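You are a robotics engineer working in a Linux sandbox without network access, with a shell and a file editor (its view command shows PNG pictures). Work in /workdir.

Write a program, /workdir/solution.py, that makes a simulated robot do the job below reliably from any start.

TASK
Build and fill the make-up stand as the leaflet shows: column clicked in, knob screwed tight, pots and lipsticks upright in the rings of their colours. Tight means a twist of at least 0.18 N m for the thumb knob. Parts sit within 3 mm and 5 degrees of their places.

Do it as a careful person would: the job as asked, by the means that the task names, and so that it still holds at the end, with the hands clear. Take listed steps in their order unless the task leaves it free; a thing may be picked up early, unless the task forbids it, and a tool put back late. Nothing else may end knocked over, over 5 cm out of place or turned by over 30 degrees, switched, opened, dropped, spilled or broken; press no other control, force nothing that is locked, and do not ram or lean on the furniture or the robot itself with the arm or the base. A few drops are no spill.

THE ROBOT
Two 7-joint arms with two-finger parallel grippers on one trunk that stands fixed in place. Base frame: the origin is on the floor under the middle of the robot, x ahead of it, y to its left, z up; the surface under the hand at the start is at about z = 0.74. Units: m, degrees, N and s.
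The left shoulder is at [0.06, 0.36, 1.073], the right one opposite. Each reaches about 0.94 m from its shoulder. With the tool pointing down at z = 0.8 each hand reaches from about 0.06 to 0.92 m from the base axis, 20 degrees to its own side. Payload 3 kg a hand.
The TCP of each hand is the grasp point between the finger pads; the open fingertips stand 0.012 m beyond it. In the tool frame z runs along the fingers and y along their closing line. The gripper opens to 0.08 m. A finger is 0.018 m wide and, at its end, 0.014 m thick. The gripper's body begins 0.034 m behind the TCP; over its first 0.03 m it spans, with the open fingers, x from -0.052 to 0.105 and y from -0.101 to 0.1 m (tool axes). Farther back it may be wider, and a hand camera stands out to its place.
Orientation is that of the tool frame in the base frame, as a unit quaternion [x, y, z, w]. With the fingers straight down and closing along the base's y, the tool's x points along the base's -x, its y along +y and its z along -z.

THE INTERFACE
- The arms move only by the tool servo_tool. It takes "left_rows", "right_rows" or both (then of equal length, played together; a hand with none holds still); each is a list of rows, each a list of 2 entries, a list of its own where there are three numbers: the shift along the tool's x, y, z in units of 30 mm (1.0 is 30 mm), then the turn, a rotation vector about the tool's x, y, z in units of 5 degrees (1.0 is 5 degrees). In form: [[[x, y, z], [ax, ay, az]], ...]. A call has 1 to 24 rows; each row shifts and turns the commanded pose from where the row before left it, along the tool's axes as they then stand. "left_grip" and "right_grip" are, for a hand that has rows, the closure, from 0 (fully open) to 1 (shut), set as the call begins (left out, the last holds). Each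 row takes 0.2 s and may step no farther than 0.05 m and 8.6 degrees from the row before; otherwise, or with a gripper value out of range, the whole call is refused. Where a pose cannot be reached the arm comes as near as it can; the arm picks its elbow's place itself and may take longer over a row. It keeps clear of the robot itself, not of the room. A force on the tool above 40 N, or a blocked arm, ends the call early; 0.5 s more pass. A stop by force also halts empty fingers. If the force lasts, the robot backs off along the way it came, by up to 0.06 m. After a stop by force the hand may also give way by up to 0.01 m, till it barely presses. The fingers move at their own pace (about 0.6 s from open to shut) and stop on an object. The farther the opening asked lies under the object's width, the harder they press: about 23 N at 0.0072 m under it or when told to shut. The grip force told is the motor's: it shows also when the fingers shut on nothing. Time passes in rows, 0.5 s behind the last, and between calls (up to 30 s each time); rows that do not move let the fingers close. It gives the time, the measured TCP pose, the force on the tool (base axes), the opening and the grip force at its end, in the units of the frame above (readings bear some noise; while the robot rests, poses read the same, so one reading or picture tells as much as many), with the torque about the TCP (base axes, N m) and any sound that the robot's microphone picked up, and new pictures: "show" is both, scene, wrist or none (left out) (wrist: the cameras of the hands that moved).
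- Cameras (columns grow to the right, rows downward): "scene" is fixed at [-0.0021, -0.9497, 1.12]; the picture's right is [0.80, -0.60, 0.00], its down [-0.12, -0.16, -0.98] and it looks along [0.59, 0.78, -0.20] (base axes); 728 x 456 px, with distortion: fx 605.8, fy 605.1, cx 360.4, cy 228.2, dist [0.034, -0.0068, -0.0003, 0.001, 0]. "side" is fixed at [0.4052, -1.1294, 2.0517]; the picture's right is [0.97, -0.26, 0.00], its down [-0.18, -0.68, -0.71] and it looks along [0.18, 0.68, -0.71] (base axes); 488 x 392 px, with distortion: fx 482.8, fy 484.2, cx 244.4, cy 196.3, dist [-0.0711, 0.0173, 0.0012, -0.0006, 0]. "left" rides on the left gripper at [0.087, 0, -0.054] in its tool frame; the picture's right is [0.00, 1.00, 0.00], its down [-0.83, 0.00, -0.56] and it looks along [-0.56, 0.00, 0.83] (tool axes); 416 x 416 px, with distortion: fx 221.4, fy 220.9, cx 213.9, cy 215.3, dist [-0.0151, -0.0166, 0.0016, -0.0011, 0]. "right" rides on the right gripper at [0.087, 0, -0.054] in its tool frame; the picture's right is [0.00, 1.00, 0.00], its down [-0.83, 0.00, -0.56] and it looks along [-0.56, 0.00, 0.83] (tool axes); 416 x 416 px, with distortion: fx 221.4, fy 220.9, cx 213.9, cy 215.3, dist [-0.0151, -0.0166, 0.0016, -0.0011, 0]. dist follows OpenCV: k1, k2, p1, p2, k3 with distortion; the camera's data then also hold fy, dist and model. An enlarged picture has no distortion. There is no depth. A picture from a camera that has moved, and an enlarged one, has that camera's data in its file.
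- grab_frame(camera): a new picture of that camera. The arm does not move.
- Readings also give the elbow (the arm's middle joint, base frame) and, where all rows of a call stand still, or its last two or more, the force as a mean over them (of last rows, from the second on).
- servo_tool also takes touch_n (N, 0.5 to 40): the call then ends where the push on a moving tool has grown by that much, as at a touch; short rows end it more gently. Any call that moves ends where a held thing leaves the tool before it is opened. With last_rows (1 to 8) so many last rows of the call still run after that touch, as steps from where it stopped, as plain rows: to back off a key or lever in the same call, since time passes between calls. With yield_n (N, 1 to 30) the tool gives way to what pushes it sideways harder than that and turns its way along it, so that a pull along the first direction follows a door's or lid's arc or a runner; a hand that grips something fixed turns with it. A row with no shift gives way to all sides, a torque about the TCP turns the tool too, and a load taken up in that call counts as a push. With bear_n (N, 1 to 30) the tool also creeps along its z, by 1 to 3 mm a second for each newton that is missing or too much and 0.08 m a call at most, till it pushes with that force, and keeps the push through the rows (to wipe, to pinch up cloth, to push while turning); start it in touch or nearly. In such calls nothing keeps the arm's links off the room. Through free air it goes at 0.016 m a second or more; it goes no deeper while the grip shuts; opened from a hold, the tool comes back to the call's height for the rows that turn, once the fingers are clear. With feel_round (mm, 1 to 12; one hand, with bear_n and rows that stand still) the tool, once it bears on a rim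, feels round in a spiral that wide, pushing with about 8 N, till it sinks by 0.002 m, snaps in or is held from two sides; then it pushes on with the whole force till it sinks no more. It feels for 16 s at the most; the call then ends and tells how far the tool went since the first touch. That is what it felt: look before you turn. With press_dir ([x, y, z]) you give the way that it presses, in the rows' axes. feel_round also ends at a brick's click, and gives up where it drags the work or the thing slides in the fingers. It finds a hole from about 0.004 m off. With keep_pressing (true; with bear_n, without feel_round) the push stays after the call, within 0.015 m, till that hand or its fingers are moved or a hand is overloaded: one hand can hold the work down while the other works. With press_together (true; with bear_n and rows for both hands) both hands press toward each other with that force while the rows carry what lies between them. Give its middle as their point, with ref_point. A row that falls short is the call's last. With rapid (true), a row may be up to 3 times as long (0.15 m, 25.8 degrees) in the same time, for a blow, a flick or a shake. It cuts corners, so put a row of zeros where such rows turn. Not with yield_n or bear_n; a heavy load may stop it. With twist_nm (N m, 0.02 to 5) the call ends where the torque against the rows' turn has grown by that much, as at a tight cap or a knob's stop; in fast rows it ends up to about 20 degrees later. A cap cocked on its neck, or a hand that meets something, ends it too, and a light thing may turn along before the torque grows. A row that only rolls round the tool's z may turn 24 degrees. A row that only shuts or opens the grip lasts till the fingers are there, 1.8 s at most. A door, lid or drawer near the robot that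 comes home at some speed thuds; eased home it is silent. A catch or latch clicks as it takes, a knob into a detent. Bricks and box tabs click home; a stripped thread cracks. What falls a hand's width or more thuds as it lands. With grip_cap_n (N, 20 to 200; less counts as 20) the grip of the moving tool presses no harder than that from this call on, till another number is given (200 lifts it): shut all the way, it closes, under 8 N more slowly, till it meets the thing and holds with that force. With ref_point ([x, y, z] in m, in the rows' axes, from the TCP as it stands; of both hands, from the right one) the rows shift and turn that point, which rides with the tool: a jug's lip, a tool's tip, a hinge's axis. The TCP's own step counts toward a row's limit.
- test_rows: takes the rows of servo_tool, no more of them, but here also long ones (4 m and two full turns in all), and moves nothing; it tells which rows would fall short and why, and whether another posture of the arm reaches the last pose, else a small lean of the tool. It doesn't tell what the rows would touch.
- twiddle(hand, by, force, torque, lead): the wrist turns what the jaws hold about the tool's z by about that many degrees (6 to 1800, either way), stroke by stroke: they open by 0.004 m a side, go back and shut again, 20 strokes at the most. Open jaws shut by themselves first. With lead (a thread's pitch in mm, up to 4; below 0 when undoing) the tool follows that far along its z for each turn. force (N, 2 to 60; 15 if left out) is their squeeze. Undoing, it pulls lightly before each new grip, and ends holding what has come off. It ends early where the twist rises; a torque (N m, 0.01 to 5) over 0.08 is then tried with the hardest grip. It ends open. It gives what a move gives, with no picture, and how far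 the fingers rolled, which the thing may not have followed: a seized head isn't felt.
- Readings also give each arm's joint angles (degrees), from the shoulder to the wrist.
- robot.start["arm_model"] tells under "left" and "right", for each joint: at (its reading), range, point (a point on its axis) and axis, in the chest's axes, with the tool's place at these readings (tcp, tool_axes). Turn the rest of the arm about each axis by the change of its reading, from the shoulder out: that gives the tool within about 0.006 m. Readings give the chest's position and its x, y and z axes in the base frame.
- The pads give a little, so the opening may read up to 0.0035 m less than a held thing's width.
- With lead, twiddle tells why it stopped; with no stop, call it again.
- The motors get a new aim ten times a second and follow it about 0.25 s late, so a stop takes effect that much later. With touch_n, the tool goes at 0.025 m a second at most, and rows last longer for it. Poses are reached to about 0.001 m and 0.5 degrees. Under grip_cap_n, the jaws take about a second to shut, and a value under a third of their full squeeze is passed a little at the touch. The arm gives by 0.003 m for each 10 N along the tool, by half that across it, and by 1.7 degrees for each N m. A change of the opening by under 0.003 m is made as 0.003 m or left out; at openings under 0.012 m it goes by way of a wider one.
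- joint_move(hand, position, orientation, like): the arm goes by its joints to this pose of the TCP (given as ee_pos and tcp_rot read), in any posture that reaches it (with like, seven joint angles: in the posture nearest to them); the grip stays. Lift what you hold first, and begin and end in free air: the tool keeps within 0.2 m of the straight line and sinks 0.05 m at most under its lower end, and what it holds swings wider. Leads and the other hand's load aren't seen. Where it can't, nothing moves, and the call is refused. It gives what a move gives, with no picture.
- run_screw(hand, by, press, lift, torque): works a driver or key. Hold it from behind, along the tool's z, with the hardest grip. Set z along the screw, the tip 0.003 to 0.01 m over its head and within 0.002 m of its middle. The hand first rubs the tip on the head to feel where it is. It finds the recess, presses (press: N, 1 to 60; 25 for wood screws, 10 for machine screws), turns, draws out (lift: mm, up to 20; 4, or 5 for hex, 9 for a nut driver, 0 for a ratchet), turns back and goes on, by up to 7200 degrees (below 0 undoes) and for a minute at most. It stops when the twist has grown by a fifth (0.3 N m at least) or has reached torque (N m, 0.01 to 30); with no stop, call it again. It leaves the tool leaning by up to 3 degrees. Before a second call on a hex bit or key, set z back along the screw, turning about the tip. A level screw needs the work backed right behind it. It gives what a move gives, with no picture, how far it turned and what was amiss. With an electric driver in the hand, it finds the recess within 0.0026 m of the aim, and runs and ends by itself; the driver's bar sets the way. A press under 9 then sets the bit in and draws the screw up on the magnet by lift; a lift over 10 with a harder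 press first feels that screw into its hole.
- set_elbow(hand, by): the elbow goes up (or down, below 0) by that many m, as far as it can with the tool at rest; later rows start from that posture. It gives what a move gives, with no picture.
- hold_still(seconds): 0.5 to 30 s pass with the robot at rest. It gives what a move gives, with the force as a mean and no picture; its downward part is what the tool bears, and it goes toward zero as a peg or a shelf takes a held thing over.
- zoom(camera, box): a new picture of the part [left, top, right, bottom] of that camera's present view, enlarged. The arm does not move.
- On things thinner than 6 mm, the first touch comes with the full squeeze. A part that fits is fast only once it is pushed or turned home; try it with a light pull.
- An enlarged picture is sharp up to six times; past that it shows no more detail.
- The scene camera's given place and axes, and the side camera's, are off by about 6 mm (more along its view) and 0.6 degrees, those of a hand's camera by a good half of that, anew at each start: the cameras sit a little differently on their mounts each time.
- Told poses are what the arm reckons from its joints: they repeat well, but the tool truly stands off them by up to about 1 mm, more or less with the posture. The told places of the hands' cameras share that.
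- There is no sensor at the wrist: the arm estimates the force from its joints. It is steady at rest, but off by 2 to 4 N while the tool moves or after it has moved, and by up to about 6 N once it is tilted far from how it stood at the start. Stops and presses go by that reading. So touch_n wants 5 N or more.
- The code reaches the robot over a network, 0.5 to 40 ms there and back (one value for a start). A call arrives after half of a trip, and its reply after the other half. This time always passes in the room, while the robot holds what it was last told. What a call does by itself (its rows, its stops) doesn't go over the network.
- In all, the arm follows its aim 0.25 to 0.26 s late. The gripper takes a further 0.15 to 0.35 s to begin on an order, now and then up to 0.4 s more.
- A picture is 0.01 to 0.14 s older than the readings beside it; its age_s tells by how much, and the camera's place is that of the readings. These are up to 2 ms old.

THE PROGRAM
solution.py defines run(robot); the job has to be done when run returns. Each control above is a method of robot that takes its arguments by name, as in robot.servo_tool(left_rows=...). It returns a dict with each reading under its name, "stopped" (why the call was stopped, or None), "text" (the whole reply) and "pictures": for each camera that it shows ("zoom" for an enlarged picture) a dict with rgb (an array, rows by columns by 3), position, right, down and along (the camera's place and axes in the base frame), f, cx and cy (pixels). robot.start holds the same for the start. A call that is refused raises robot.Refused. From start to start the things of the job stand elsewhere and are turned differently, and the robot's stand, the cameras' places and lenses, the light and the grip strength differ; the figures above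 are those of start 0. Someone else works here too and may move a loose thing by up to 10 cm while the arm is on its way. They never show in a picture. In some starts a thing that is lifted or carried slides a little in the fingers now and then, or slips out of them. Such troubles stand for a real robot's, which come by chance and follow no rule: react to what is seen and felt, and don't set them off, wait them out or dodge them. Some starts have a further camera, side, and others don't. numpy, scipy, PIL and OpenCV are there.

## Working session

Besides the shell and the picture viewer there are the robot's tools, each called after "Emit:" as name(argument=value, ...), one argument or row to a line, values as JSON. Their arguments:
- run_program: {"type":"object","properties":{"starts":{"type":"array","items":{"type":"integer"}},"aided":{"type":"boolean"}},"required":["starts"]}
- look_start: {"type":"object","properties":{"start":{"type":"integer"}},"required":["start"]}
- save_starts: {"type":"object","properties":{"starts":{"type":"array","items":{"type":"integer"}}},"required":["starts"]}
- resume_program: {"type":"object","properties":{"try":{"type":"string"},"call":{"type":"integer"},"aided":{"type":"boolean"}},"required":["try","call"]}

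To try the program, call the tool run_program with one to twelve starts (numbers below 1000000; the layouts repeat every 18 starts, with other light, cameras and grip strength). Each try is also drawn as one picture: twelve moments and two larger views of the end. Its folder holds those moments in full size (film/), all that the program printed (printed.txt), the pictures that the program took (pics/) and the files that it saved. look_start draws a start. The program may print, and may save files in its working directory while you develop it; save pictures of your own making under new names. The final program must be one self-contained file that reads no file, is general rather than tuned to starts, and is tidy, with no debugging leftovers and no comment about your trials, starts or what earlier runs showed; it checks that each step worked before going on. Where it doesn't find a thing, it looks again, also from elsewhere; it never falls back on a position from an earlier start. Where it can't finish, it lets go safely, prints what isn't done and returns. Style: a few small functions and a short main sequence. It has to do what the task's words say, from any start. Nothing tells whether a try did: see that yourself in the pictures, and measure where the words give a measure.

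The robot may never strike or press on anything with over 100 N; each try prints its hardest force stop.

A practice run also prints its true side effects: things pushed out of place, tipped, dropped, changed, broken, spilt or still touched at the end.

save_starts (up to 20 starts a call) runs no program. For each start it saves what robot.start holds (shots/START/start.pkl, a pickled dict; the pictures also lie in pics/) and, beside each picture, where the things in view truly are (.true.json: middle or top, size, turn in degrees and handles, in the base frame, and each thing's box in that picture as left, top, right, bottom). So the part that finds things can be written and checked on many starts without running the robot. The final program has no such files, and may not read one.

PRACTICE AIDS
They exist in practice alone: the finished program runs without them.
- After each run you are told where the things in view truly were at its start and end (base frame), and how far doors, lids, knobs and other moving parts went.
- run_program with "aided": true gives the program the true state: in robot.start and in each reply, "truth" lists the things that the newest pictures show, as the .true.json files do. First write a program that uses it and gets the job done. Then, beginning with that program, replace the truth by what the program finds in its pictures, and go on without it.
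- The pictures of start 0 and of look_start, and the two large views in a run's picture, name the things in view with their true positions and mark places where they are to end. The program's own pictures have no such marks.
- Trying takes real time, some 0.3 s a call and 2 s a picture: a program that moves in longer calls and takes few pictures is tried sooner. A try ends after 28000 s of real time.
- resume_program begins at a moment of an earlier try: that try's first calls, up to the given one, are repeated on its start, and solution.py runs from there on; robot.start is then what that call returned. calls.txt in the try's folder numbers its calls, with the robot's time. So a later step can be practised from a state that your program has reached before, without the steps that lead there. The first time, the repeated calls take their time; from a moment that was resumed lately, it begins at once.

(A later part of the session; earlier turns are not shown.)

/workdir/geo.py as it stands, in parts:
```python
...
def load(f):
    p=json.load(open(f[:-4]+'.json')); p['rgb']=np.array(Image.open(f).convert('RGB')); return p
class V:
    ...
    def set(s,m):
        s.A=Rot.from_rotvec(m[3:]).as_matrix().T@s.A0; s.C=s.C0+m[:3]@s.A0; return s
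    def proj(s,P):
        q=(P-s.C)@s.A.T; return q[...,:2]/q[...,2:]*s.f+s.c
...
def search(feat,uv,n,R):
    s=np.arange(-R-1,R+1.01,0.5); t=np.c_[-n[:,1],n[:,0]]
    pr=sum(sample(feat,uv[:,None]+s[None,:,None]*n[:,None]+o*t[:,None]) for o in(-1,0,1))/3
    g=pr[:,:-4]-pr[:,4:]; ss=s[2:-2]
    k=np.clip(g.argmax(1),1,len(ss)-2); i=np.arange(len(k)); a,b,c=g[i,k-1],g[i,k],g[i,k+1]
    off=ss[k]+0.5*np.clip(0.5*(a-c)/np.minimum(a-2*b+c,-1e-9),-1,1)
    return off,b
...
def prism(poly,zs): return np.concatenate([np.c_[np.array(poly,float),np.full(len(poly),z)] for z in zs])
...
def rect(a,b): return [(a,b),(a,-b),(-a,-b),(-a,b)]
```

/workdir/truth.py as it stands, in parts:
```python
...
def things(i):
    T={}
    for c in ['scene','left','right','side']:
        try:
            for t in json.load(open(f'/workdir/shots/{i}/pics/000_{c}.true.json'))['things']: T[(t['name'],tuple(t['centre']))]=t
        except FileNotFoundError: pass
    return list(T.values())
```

```bash
cd /workdir; ls runs/006_start1 | tr '\n' ' '; cat > m5.py <<'EOF'
from geo import *
import pickle
rows=[]
for s in (1,5,7):
    log=pickle.load(open(f'runs/006_start{s}/log.pkl','rb'))
    rows.append(np.hstack([p['rgb'] for p in log if p['tag']=='survey'][0:2]+[p['rgb'] for p in log if p['tag']=='survey'][3:5]))
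    if s==1:
      for p in log:
        A=np.array([p['right'],p['down'],p['along']]); print(p['hand'],p['tag'],p['f'],(p['R'].T@(p['position']-p['p'])*1000).round(1),(A@p['R'])[2].round(4),(A@p['R'])[0].round(4))
Image.fromarray(np.vstack(rows)).save('v/a.png')
EOF
python3 m5.py
```

```text
calls.txt film film.png log.pkl pics printed.txt solution.py left finger 932.2 [ 88.3  -0.2 -52.8] [-5.620e-01  8.000e-04  8.272e-01] [ 4.e-04  1.e+00 -7.e-04]
left finger 922.8 [ 88.3  -0.1 -52.8] [-0.562   0.001   0.8271] [ 8.e-04  1.e+00 -7.e-04]
right finger 932.2 [ 85.5   0.9 -53.7] [-5.607e-01  5.000e-04  8.280e-01] [ 3.e-04  1.e+00 -5.e-04]
right finger 922.8 [ 85.5   1.  -53.7] [-5.607e-01  4.000e-04  8.280e-01] [ 2.e-04  1.e+00 -4.e-04]
left survey 230.3 [ 88.2  -0.1 -53.3] [-5.614e-01  1.000e-04  8.275e-01] [-1.2e-03  1.0e+00 -8.0e-04]
left survey 230.3 [ 88.    0.3 -53.1] [-5.625e-01  4.000e-04  8.268e-01] [-0.0013  1.     -0.0014]
left survey 230.3 [ 86.    1.1 -52.7] [-5.624e-01  6.000e-04  8.269e-01] [-8.0e-04  1.0e+00 -1.3e-03]
left base 589.8 [ 88.3   0.3 -53. ] [-5.620e-01 -1.000e-04  8.272e-01] [-1.e-03  1.e+00 -5.e-04]
left base 592.1 [ 87.5  -0.7 -53.1] [-0.5617 -0.0025  0.8274] [-3.e-03  1.e+00  9.e-04]
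right survey 230.3 [ 85.3   0.6 -54. ] [-5.619e-01 -6.000e-04  8.272e-01] [-1.7e-03  1.0e+00 -4.0e-04]
right survey 230.3 [ 85.6   1.  -53.9] [-0.5611  0.0014  0.8277] [-5.0e-04  1.0e+00 -1.8e-03]
right survey 230.3 [ 87.8   0.5 -54.2] [-0.5633 -0.0015  0.8262] [-0.0011  1.      0.0012]
right base 587.8 [ 85.6   0.9 -53.5] [-0.5605 -0.0015  0.8282] [-1.2e-03  1.0e+00  9.0e-04]
right base 589.0 [ 85.   -0.2 -53.7] [-5.625e-01  2.000e-04  8.268e-01] [-4.e-04  1.e+00 -5.e-04]
```

View /workdir/v/a.png

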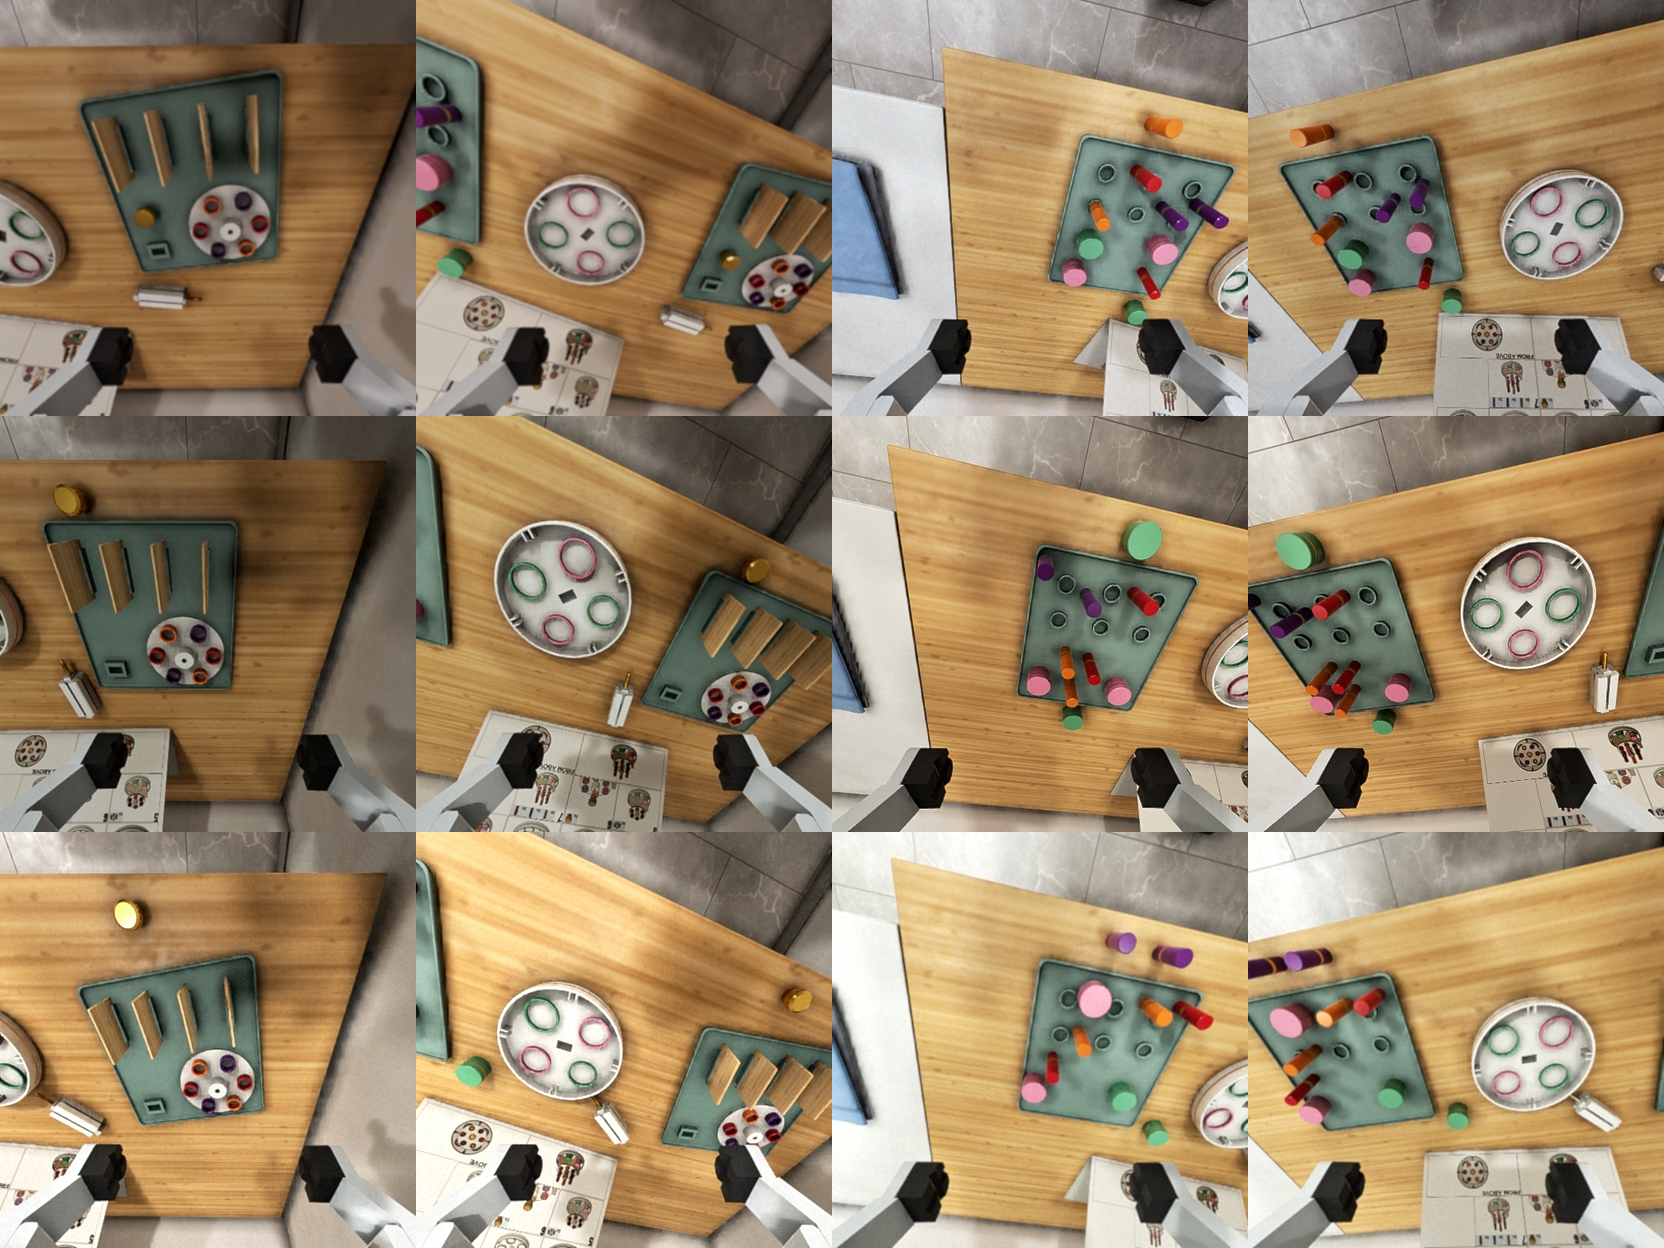

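```bash
cd /workdir; cat > m6.py <<'EOF'
from geo import *
import pickle, truth
NOM=np.array([[0,1,0],[-.827,0,-.5622],[-.5622,0,.827]]); NOM/=np.linalg.norm(NOM,axis=1)[:,None]; C0=np.array([.087,0,-.0535])
def toolview(p,w):
    q=dict(p); q['right'],q['down'],q['along']=NOM; q['position']=C0; v=V(q); v.w=w; return v
def segs(c,w,s):
    a,zt,ya,yb,yc,yd,zb=c
    y=lambda d:s*(w/2+d)
    S=[((a,y(ya),zt+.001),(a,y(yb),.008)),((a-.001,y(yc),zt),(-a+.001,y(yd),zt)),((a-.001,y(.003),zb),(a-.001,y(.008),zb)),((-a,y(.002),zt),(-a,y(.007),zt))]
    return np.array(S,float),np.array([0,y(.004),.002])
def fit(groups,c,cs,ms,msig,radii):
    x=np.r_[c,np.ravel(ms)]; x0=x.copy(); sig=np.r_[cs,np.ravel(msig)]; free=sig>0
    for R in radii:
        obs=[]
        for g,vs in enumerate(groups):
            for v in vs:
                v.set(x[7+6*g:13+6*g]); s=1 if v.c[0]<200 else -1
                S,mid=segs(x[:7],v.w,s)
                for k,(A,B) in enumerate(S):
                    t=np.linspace(0,1,14)[:,None]; uv=v.proj(A*(1-t)+B*t); d=uv[-1]-uv[0]; n=np.array([d[1],-d[0]])/np.linalg.norm(d)
                    if n@(uv[5]-v.proj(mid))<0: n=-n
                    n=np.tile(n,(14,1)); off,st=search(-v.rgb.astype(np.float32).mean(2)/255,uv,n,R); ok=st>.06
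                    obs.append((g,v,s,k,t[ok],n[ok],(uv+off[:,None]*n)[ok]))
        def res(y):
            xx=x.copy(); xx[free]=y; r=[]
            for g,v,s,k,t,n,q in obs:
                v.set(xx[7+6*g:13+6*g]); A,B=segs(xx[:7],v.w,s)[0][k]; r.append(((v.proj(A*(1-t)+B*t)-q)*n).sum(1))
            return np.concatenate(r+[(xx-x0)[free]/sig[free]*.5])
        o=least_squares(res,x[free],loss='cauchy',f_scale=max(.5,R/4),x_scale=sig[free]); x[free]=o.x
    return x[:7],x[7:].reshape(-1,6),np.median(abs(o.fun))
if __name__=='__main__':
    d='runs/005_start0/pics/'
    vs=[toolview(load(d+'%03d_zoom.png'%i),w) for i,w in((2,.08),(3,.08),(6,.04),(7,.04))]
    c=[.0088,-.006,.009,.009,.0079,.0079,.0115]; m=np.r_[np.array([-1.5,2.6,-2])/1000,np.radians([-.33,-.05,.45])]
    c,ms,e=fit([vs],c,[.001,.001,.001,.001,.001,.001,0],[m],[[.002]*3+[0,.01,.01]],(30,15,8,4,2)); print(np.round(c*1000,2),(ms[0,:3]*1000).round(2),np.degrees(ms[0,3:]).round(2),e)
    np.save('fc.npy',c); out={}
    for s in range(9):
        log=pickle.load(open(f'runs/006_start{s}/log.pkl','rb'))
        for h in('left','right'):
            vs=[toolview(p,p['w']) for p in log if p['hand']==h and p['tag']=='finger']
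            _,ms,e=fit([vs],c,[0]*7,[np.zeros(6)],[[.004]*3+[.001]*3],(70,40,20))
            _,ms,e=fit([vs],c,[0]*7,ms,[[.004]*3+[.01]*3],(10,4,2,2)); out[s,h]=ms[0]
            print(s,h,(ms[0,:3]*1000).round(2),np.degrees(ms[0,3:]).round(2),round(e,2))
    pickle.dump(out,open('mounts.pkl','wb'))
EOF
python3 m6.py
```

```text
[ 8.35 -4.93  9.44  9.44  8.01  7.99 11.5 ] [-1.46  1.65 -0.06] [-0.33  0.09 -0.06] 0.23281881384428696
0 left [-1.45  1.77 -0.1 ] [-0.26  0.09 -0.05] 0.2
0 right [ 0.59  3.4  -3.39] [-0.24 -0.06 -0.07] 0.18
1 left [-2.72 -0.82  1.83] [-0.29  0.23  0.53] 0.17
1 right [-3.1   1.93 -3.61] [ 0.37 -0.26  0.18] 0.23
2 left [ 0.33 -1.05 -1.63] [ 0.53 -0.19 -0.06] 0.24
2 right [ 0.68  0.04 -1.49] [ 0.16  0.06 -0.02] 0.28
3 left [2.57 0.15 0.03] [-0.07 -0.14  0.18] 0.25
3 right [ 2.44 -0.24  0.56] [ 0.03  0.28 -0.33] 0.25
4 left [1.62 2.42 5.93] [ 0.06 -0.14 -0.03] 0.19
4 right [-2.45 -2.8   1.4 ] [-0.26 -0.36  0.07] 0.24
5 left [ 1.22  2.07 -2.  ] [-0.07 -0.11 -0.47] 0.19
5 right [ 1.5  -2.33  3.54] [-0.08  0.35 -0.07] 0.2
6 left [-0.43  0.53  5.93] [-0.26 -0.15 -0.07] 0.19
6 right [1.67 2.17 4.71] [-0.05 -0.15  0.03] 0.21
7 left [1.92 4.59 0.17] [-0.17 -0.45 -0.26] 0.18
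7 right [ 3.98 -1.14  4.82] [-0.11 -0.27 -0.05] 0.29
8 left [-1.29  1.99  6.71] [ 0.02 -0.11 -0.02] 0.15
8 right [ 3.15 -1.   -0.  ] [-0.06  0.27 -0.22] 0.21
```

```bash
cd /workdir; cat > m7.py <<'EOF'
from m6 import *
M=pickle.load(open('mounts.pkl','rb'))
def model(p):
    R=Rot.from_rotvec([p[4],p[5],0]).as_matrix()@Rot.from_euler('z',p[3]).as_matrix(); T=lambda P:P@R.T+p[:3]
    Ms=[(T(cyl([(.025,0),(.025,.0078)],(.057*np.cos(a),.057*np.sin(a)))),sat) for a in np.radians([45,135,225,315])]
    Ms.append((T(prism(rect(.01237,.00737),[0])),dark))
    return Ms
E=[]
for s in range(9):
    log=pickle.load(open(f'runs/006_start{s}/log.pkl','rb')); B=[t for t in truth.things(s) if 'base' in t['name']][0]
    for p in log:
        if p['tag']!='base': continue
        m=M[s,p['hand']]; row=[]
        for hyp in (1,2):
            q=dict(p)
            if hyp==1: q['right'],q['down'],q['along']=NOM@p['R'].T; q['position']=p['p']+p['R']@C0
            x0=np.r_[m,B['centre'][:2],.7585,np.radians(B['yaw']),0,0]
            import io,contextlib
            with contextlib.redirect_stdout(io.StringIO()): x=ba([V(q)],model,x0,[0]*6+[.01]*3+[.05]*3,radii=(12,6,3,2))
            e=(x-x0)[6:]; e[:3]*=1000; e[3:]=np.degrees(e[3:]); row.append(e)
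            A=V(q).A; row.append(A@e[:3])
        E.append(np.concatenate(row))
        if s<3: print(s,p['hand'],row[0].round(1),row[2].round(1))
E=np.array(E); np.set_printoptions(suppress=True,linewidth=200); print(E.mean(0).round(2)); print(E.std(0).round(2))
D=E[0::2]-E[1::2]; print(np.sqrt((D**2).mean(0)).round(2))
EOF
python3 m7.py
```

```text
0 left [ 0.7  0.6 -1.1  0.5 -0.1  0.1] [ 0.3  1.3 -1.1  0.6 -0.1  0.1]
0 left [ 0.6 -0.4 -1.9  0.5 -0.1  0.1] [-0.4  0.6 -2.4  0.7  0.   0.2]
0 right [-0.2  0.8 -2.1  0.6  0.1  0.3] [ 1.2  1.2 -1.7  0.5  0.2  0.3]
0 right [ 0.   1.  -1.7  0.2  0.   0.1] [ 0.7  1.5 -1.1  0.4 -0.   0.2]
1 left [ 2.   0.3 -0.9 -0.3  0.5 -0.3] [ 0.8  0.5 -1.7 -0.4  0.5 -0.4]
1 left [ 0.8 -0.8 -0.8 -0.   0.3 -0. ] [-0.7 -1.3 -1.4 -0.2  0.3  0. ]
1 right [ 0.5 -0.1 -1.9 -0.4 -0.1 -0.1] [ 1.4  0.4 -2.1 -0.5 -0.2  0. ]
1 right [ 0.2  0.4 -1.9 -0.5 -0.2  0. ] [ 1.6  1.8 -1.3 -0.5 -0.2  0. ]
2 left [ 0.2 -0.1 -1.5 -0.5 -0.   0.1] [ 0.4  0.8 -1.7 -0.5 -0.1  0. ]
2 left [ 0.   0.1 -1.1 -0.4 -0.3  0.2] [-0.2  1.5 -1.8 -0.5 -0.2  0.2]
2 right [ 0.3 -0.6 -1.4 -0.6 -0.   0.1] [ 1.7 -1.6 -1.2 -0.6 -0.1  0.1]
2 right [ 1.1 -1.2 -1.7 -0.7 -0.2  0.1] [ 2.4 -1.8 -1.4 -0.7 -0.2  0.1]
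[ 0.66 -0.1  -1.64 -0.02 -0.08  0.06 -0.16 -0.64  1.66  1.09  0.03 -1.64 -0.02 -0.09  0.05 -0.23 -0.39  1.9 ]
[0.56 0.65 0.41 0.36 0.24 0.22 0.57 0.58 0.43 1.07 1.09 0.56 0.39 0.26 0.22 1.16 0.94 0.68]
[0.56 0.83 0.41 0.12 0.24 0.25 0.44 0.44 0.48 0.62 1.01 0.63 0.09 0.23 0.26 0.84 0.88 0.6 ]
```

```bash
cd /workdir && ls && cat devlib.py && cat geo.py && cat truth.py && cat mont.py
```

```text
__pycache__
devlib.py
fc.npy
geo.py
m1.npy
m1.py
m2.py
m3.py
m4.py
m5.py
m6.py
m7.py
mont.py
mounts.pkl
pics
runs
shots
solution.py
start0
truth.py
v
import numpy as np, time, pickle
from scipy.spatial.transform import Rotation as Rot
def Rz(d): return Rot.from_euler('z',d,degrees=True).as_matrix()
def Ry(d): return Rot.from_euler('y',d,degrees=True).as_matrix()
def Rx(d): return Rot.from_euler('x',d,degrees=True).as_matrix()
DOWN=np.diag([-1.,1,-1])
def down(yaw=0,pitch=0,roll=0): return Rz(yaw)@DOWN@Ry(pitch)@Rx(roll)
class Arm:
    def __init__(s,robot,h):
        s.r=robot; s.h=h; s.upd(robot.start)
    def upd(s,r):
        s.last=r
        s.p=np.array(r[s.h+'_ee_pos']); s.R=Rot.from_quat(r[s.h+'_tcp_rot']).as_matrix()
        s.F=np.array(r[s.h+'_force']); s.w=r[s.h+'_grip_width']; s.q=r[s.h+'_joint angles']
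        return r
    def rows(s,p,R,step=0.04,ang=8):
        rv=Rot.from_matrix(s.R.T@R).as_rotvec(degrees=True)
        n=int(max(1,np.ceil(np.linalg.norm(p-s.p)/step),np.ceil(np.linalg.norm(rv)/ang)))
        out=[];Rc=s.R
        for i in range(n):
            out.append([list(Rc.T@(p-s.p)/n/0.03),list(rv/n/5)])
            Rc=Rc@Rot.from_rotvec(rv/n,degrees=True).as_matrix()
        return out
    def go(s,p,R=None,step=0.04,ang=8,grip=None,**k):
        p=np.array(p,float); R=s.R if R is None else R
        rows=s.rows(p,R,step,ang)
        if grip is not None: k[s.h+'_grip']=grip
        while rows:
            r=s.upd(s.r.servo_tool(**{s.h+'_rows':rows[:24]},**k)); rows=rows[24:]
            if r['stopped']: break
        print(s.h,'t',r['time'],'err',np.round((s.p-p)*1000,1),np.round(Rot.from_matrix(s.R@R.T).as_rotvec(degrees=True),2),'F',s.F,'w',s.w,'q',s.q,r['stopped'])
        return r
    def look(s,target,dist,R):
        along=R@np.array([-0.56,0,0.83]); along/=np.linalg.norm(along)
        return s.go(np.array(target)-along*dist-R@np.array([0.087,0,-0.054]),R)
    def zoomat(s,target,half,cam=None):
        c=s.p+s.R@np.array([0.087,0,-0.054]); d=s.R.T@(np.array(target)-c)
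        z=d@np.array([-0.56,0,0.83]); u=213.9+221.4*d[1]/z; v=215.3+221*(d@np.array([-0.83,0,-0.56]))/z
        h=half*221.4/z
        return s.r.zoom(camera=s.h,box=[float(max(0,u-h)),float(max(0,v-h)),float(min(416,u+h)),float(min(416,v+h))])
import numpy as np, cv2, json, glob
from PIL import Image
from scipy.spatial.transform import Rotation as Rot
from scipy.optimize import least_squares
from scipy.ndimage import map_coordinates
def load(f):
    p=json.load(open(f[:-4]+'.json')); p['rgb']=np.array(Image.open(f).convert('RGB')); return p
class V:
    def __init__(s,p,m=np.zeros(6)):
        s.p=p; s.rgb=p['rgb']; s.f=p['f']; s.c=np.array([p['cx'],p['cy']])
        A=np.array([p['right'],p['down'],p['along']]); u,_,vt=np.linalg.svd(A); s.A0=u@vt; s.C0=np.array(p['position']); s.set(m)
    def set(s,m):
        s.A=Rot.from_rotvec(m[3:]).as_matrix().T@s.A0; s.C=s.C0+m[:3]@s.A0; return s
    def proj(s,P):
        q=(P-s.C)@s.A.T; return q[...,:2]/q[...,2:]*s.f+s.c
    def ray(s,uv):
        uv=np.asarray(uv,float); return np.concatenate([(uv-s.c)/s.f,np.ones(uv.shape[:-1]+(1,))],-1)@s.A
    def plane(s,uv,z):
        d=s.ray(uv); return s.C+d*((z-s.C[2])/d[...,2:])
def cyl(prof,at=(0,0),n=48):
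    a=np.linspace(0,2*np.pi,n,endpoint=False)
    return np.concatenate([np.c_[at[0]+r*np.cos(a),at[1]+r*np.sin(a),np.full(n,z)] for r,z in prof])
def outline(v,P,gap=4):
    uv=v.proj(P); h=cv2.convexHull(uv.astype(np.float32),returnPoints=False)[:,0]
    a,b=h,np.roll(h,-1); d=uv[b]-uv[a]; L=np.linalg.norm(d,axis=1); cum=np.r_[0,np.cumsum(L)]
    s=np.arange(gap/2,cum[-1],gap); k=np.searchsorted(cum,s)-1; t=(s-cum[k])/L[k]
    n=np.c_[d[k,1],-d[k,0]]/L[k,None]
    if ((uv[a[k]]-uv.mean(0))*n).sum()<0: n=-n
    return a[k],b[k],t[:,None],n
def sample(im,uv):
    return cv2.remap(im,uv[...,0].astype(np.float32),uv[...,1].astype(np.float32),cv2.INTER_LINEAR,borderMode=cv2.BORDER_REPLICATE)
def search(feat,uv,n,R):
    s=np.arange(-R-1,R+1.01,0.5); t=np.c_[-n[:,1],n[:,0]]
    pr=sum(sample(feat,uv[:,None]+s[None,:,None]*n[:,None]+o*t[:,None]) for o in(-1,0,1))/3
    g=pr[:,:-4]-pr[:,4:]; ss=s[2:-2]
    k=np.clip(g.argmax(1),1,len(ss)-2); i=np.arange(len(k)); a,b,c=g[i,k-1],g[i,k],g[i,k+1]
    off=ss[k]+0.5*np.clip(0.5*(a-c)/np.minimum(a-2*b+c,-1e-9),-1,1)
    return off,b
def draw(v,parts,sc=2,col=(0,255,255)):
    im=cv2.resize(v.rgb,None,fx=sc,fy=sc,interpolation=cv2.INTER_CUBIC)
    for P in parts:
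        uv=(v.proj(P)+.5)*sc-.5; h=cv2.convexHull(uv.astype(np.float32))
        cv2.polylines(im,[np.round(h*16).astype(np.int32)],True,col,1,cv2.LINE_AA,4)
    return im
def pose(P,x,y,z,yaw): return P@Rot.from_euler('z',yaw).as_matrix().T+[x,y,z]
def ba(views,model,x0,sig,radii=(12,8,5,3,2,2),mount=True,thr=0.06):
    """x = mount(6)+params ; model(x[6:]) -> list of (verts, featname[,viewmask])"""
    x=np.array(x0,float); x0=x.copy(); sig=np.array(sig,float); free=sig>0
    for R in radii:
        obs=[]
        for vi,v in enumerate(views):
            v.set(x[:6])
            for pi,pt in enumerate(model(x[6:])):
                P,fn=pt[:2]
                a,b,t,n=outline(v,P); uv=v.proj(P[a]*(1-t)+P[b]*t)
                ok=(uv>4).all(1)&(uv<411).all(1)
                if len(pt)>2: ok&=pt[2](v,P[a]*(1-t)+P[b]*t)
                if ok.sum()<2: continue
                a,b,t,n,uv=a[ok],b[ok],t[ok],n[ok],uv[ok]
                off,st=search(fn(v),uv,n,R*max(1,v.f/900)); ok=st>thr
                obs.append((vi,pi,a[ok],b[ok],t[ok],n[ok],(uv+off[:,None]*n)[ok]))
        def res(y):
            xx=x.copy(); xx[free]=y; M=model(xx[6:]); [v.set(xx[:6]) for v in views]
            r=[((views[vi].proj(M[pi][0][a]*(1-t)+M[pi][0][b]*t)-q)*n).sum(1) for vi,pi,a,b,t,n,q in obs]
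            return np.concatenate(r+[((xx-x0)[free]/sig[free])*0.5])
        o=least_squares(res,x[free],loss='cauchy',f_scale=max(0.5,R/4),x_scale=sig[free]); x[free]=o.x
    r=res(o.x); print('n',len(r),'med abs',np.median(abs(r)))
    return x
def sat(v):
    if not hasattr(v,'_s'):
        f=v.rgb.astype(np.float32); v._s=(f.max(2)-f.min(2))/(f.max(2)+10)
    return v._s
def unsat(v): return -sat(v)
def lum(v): return np.log(v.rgb.astype(np.float32).mean(2)+10)
def dark(v): return -lum(v)
def tri(vs,uvs):
    A=np.zeros((3,3));b=np.zeros(3)
    for v,uv in zip(vs,uvs):
        d=v.ray(uv); d/=np.linalg.norm(d); M=np.eye(3)-np.outer(d,d); A+=M; b+=M@v.C
    p=np.linalg.solve(A,b); return p,[np.round(v.proj(p)-uv,1) for v,uv in zip(vs,uvs)]
def prism(poly,zs): return np.concatenate([np.c_[np.array(poly,float),np.full(len(poly),z)] for z in zs])
def octa(a,b,c): return [(a-c,b),(a,b-c),(a,c-b),(a-c,-b),(c-a,-b),(-a,c-b),(-a,b-c),(c-a,b)]
def rect(a,b): return [(a,b),(a,-b),(-a,-b),(-a,b)]
import json,numpy as np
def things(i):
    T={}
    for c in ['scene','left','right','side']:
        try:
            for t in json.load(open(f'/workdir/shots/{i}/pics/000_{c}.true.json'))['things']: T[(t['name'],tuple(t['centre']))]=t
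        except FileNotFoundError: pass
    return list(T.values())
import sys,glob
from PIL import Image, ImageDraw
# usage: mont.py out cols [scale] files...
out=sys.argv[1]; cols=int(sys.argv[2]); sc=float(sys.argv[3]); fs=sys.argv[4:]
ims=[Image.open(f).convert('RGB') for f in fs]
ims=[i.resize((int(i.width*sc),int(i.height*sc)),Image.LANCZOS) for i in ims]
w=max(i.width for i in ims); h=max(i.height for i in ims)
W=Image.new('RGB',(w*cols,h*((len(ims)+cols-1)//cols)))
for k,i in enumerate(ims):
    ImageDraw.Draw(i).text((3,3),fs[k].split('/')[-1][:-4],fill=(255,255,0))
    W.paste(i,((k%cols)*w,(k//cols)*h))
W.save(out)
```

```bash
cd /workdir && cat m6.py && cat m7.py && cat solution.py && ls runs shots
```

```text
from geo import *
import pickle, truth
NOM=np.array([[0,1,0],[-.827,0,-.5622],[-.5622,0,.827]]); NOM/=np.linalg.norm(NOM,axis=1)[:,None]; C0=np.array([.087,0,-.0535])
def toolview(p,w):
    q=dict(p); q['right'],q['down'],q['along']=NOM; q['position']=C0; v=V(q); v.w=w; return v
def segs(c,w,s):
    a,zt,ya,yb,yc,yd,zb=c
    y=lambda d:s*(w/2+d)
    S=[((a,y(ya),zt+.001),(a,y(yb),.008)),((a-.001,y(yc),zt),(-a+.001,y(yd),zt)),((a-.001,y(.003),zb),(a-.001,y(.008),zb)),((-a,y(.002),zt),(-a,y(.007),zt))]
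    return np.array(S,float),np.array([0,y(.004),.002])
def fit(groups,c,cs,ms,msig,radii):
    x=np.r_[c,np.ravel(ms)]; x0=x.copy(); sig=np.r_[cs,np.ravel(msig)]; free=sig>0
    for R in radii:
        obs=[]
        for g,vs in enumerate(groups):
            for v in vs:
                v.set(x[7+6*g:13+6*g]); s=1 if v.c[0]<200 else -1
                S,mid=segs(x[:7],v.w,s)
                for k,(A,B) in enumerate(S):
                    t=np.linspace(0,1,14)[:,None]; uv=v.proj(A*(1-t)+B*t); d=uv[-1]-uv[0]; n=np.array([d[1],-d[0]])/np.linalg.norm(d)
                    if n@(uv[5]-v.proj(mid))<0: n=-n
                    n=np.tile(n,(14,1)); off,st=search(-v.rgb.astype(np.float32).mean(2)/255,uv,n,R); ok=st>.06
                    obs.append((g,v,s,k,t[ok],n[ok],(uv+off[:,None]*n)[ok]))
        def res(y):
            xx=x.copy(); xx[free]=y; r=[]
            for g,v,s,k,t,n,q in obs:
                v.set(xx[7+6*g:13+6*g]); A,B=segs(xx[:7],v.w,s)[0][k]; r.append(((v.proj(A*(1-t)+B*t)-q)*n).sum(1))
            return np.concatenate(r+[(xx-x0)[free]/sig[free]*.5])
        o=least_squares(res,x[free],loss='cauchy',f_scale=max(.5,R/4),x_scale=sig[free]); x[free]=o.x
    return x[:7],x[7:].reshape(-1,6),np.median(abs(o.fun))
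if __name__=='__main__':
    d='runs/005_start0/pics/'
    vs=[toolview(load(d+'%03d_zoom.png'%i),w) for i,w in((2,.08),(3,.08),(6,.04),(7,.04))]
    c=[.0088,-.006,.009,.009,.0079,.0079,.0115]; m=np.r_[np.array([-1.5,2.6,-2])/1000,np.radians([-.33,-.05,.45])]
    c,ms,e=fit([vs],c,[.001,.001,.001,.001,.001,.001,0],[m],[[.002]*3+[0,.01,.01]],(30,15,8,4,2)); print(np.round(c*1000,2),(ms[0,:3]*1000).round(2),np.degrees(ms[0,3:]).round(2),e)
    np.save('fc.npy',c); out={}
    for s in range(9):
        log=pickle.load(open(f'runs/006_start{s}/log.pkl','rb'))
        for h in('left','right'):
            vs=[toolview(p,p['w']) for p in log if p['hand']==h and p['tag']=='finger']
            _,ms,e=fit([vs],c,[0]*7,[np.zeros(6)],[[.004]*3+[.001]*3],(70,40,20))
            _,ms,e=fit([vs],c,[0]*7,ms,[[.004]*3+[.01]*3],(10,4,2,2)); out[s,h]=ms[0]
            print(s,h,(ms[0,:3]*1000).round(2),np.degrees(ms[0,3:]).round(2),round(e,2))
    pickle.dump(out,open('mounts.pkl','wb'))
from m6 import *
M=pickle.load(open('mounts.pkl','rb'))
def model(p):
    R=Rot.from_rotvec([p[4],p[5],0]).as_matrix()@Rot.from_euler('z',p[3]).as_matrix(); T=lambda P:P@R.T+p[:3]
    Ms=[(T(cyl([(.025,0),(.025,.0078)],(.057*np.cos(a),.057*np.sin(a)))),sat) for a in np.radians([45,135,225,315])]
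    Ms.append((T(prism(rect(.01237,.00737),[0])),dark))
    return Ms
E=[]
for s in range(9):
    log=pickle.load(open(f'runs/006_start{s}/log.pkl','rb')); B=[t for t in truth.things(s) if 'base' in t['name']][0]
    for p in log:
        if p['tag']!='base': continue
        m=M[s,p['hand']]; row=[]
        for hyp in (1,2):
            q=dict(p)
            if hyp==1: q['right'],q['down'],q['along']=NOM@p['R'].T; q['position']=p['p']+p['R']@C0
            x0=np.r_[m,B['centre'][:2],.7585,np.radians(B['yaw']),0,0]
            import io,contextlib
            with contextlib.redirect_stdout(io.StringIO()): x=ba([V(q)],model,x0,[0]*6+[.01]*3+[.05]*3,radii=(12,6,3,2))
            e=(x-x0)[6:]; e[:3]*=1000; e[3:]=np.degrees(e[3:]); row.append(e)
            A=V(q).A; row.append(A@e[:3])
        E.append(np.concatenate(row))
        if s<3: print(s,p['hand'],row[0].round(1),row[2].round(1))
E=np.array(E); np.set_printoptions(suppress=True,linewidth=200); print(E.mean(0).round(2)); print(E.std(0).round(2))
D=E[0::2]-E[1::2]; print(np.sqrt((D**2).mean(0)).round(2))
import sys; sys.path.insert(0,'/workdir')
from devlib import *
def run(robot):
    L=Arm(robot,'left'); Rr=Arm(robot,'right'); log=[]
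    import builtins; 
    def keep(tag,A,r):
        p=dict(r['pictures']['zoom']); p.update(tag=tag,hand=A.h,p=A.p,R=A.R,w=A.w,q=A.q); log.append(p)
    B=[t for t in robot.start['truth'] if 'base' in t['name']][0]; B=np.array(B['centre'])
    for A,s in((L,1),(Rr,-1)):
        for sgn in (-1,1): keep('finger',A,A.zoomat(A.p+A.R@np.array([0,sgn*(A.w/2+0.006),0.0]),0.02))
    Rr.go([0.5,-0.4,1.1],down(0))
    for A,s in((L,1),(Rr,-1)):
        if s<0: L.go([0.5,0.4,1.1],down(0))
        for p,R in ([([0.68,0.45,1.05],down(0)),([0.66,0.12,1.05],down(20)),([0.78,0.3,1.08],down(-170,-30))] if s>0 else [([0.66,-0.36,1.05],down(10)),([0.66,-0.05,1.05],down(-10)),([0.74,-0.2,1.08],down(170,-30))]):
            A.go(p,R); keep('survey',A,robot.zoom(camera=A.h,box=[28,0,388,360]))
        A.go([0.6,0.2*s,1.05],down(0))
        for yaw in (0,-50*s):
            A.look(B,0.3,down(yaw,-10)); keep('base',A,A.zoomat(B,0.105))
    pickle.dump(log,open('log.pkl','wb'))
runs:
002_start8
003_start0
005_start0
006_start0
006_start1
006_start2
006_start3
006_start4
006_start5
006_start6
006_start7
006_start8

shots:
0
1
10
1001
11
12
13
14
15
16
17
18
19
2
26
3
4
5
5003
6
7
777777
8
9
```

View /workdir/start0/pics/000_side.png

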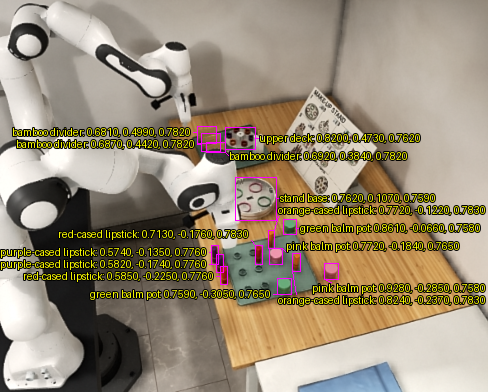

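```bash
cd /workdir && ls runs/003_start0/pics/*.png runs/005_start0/pics/*.png | xargs -n1 basename | tr '\n' ' ' && python3 mont.py v/a.png 4 0.9 runs/003_start0/pics/0{22,23,25,26,29,30,33,34,37,38}_zoom.png 2>&1 | tail -1; ls v
```

```text
000_left.png 000_right.png 000_scene.png 000_side.png 001_zoom.png 004_zoom.png 005_zoom.png 008_zoom.png 009_zoom.png 011_zoom.png 012_zoom.png 015_zoom.png 016_zoom.png 018_zoom.png 019_zoom.png 022_zoom.png 024_zoom.png 026_zoom.png 029_zoom.png 031_zoom.png 033_zoom.png 036_zoom.png 038_zoom.png 000_left.png 000_right.png 000_scene.png 000_side.png 002_zoom.png 003_zoom.png 004_zoom.png 006_zoom.png 007_zoom.png 008_zoom.png 010_zoom.png 011_zoom.png 012_zoom.png 032_zoom.png 035_zoom.png 039_zoom.png 041_zoom.png 044_zoom.png 046_zoom.png 048_zoom.png 051_zoom.png 053_zoom.png 056_zoom.png 058_zoom.png 061_zoom.png FileNotFoundError: [Errno 2] No such file or directory: 'runs/003_start0/pics/023_zoom.png'
a.png
all_left.png
all_right.png
all_scene_a.png
all_scene_b.png
```

```bash
cd /workdir && python3 mont.py v/a.png 4 1 runs/003_start0/pics/0{15,18,19,22,24,26,29,31,33,36,38,16}_zoom.png; python3 mont.py v/b.png 4 1 runs/005_start0/pics/0{32,35,39,41,44,46,48,51,53,56,58,61}_zoom.png
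```

```text
(no output)
```

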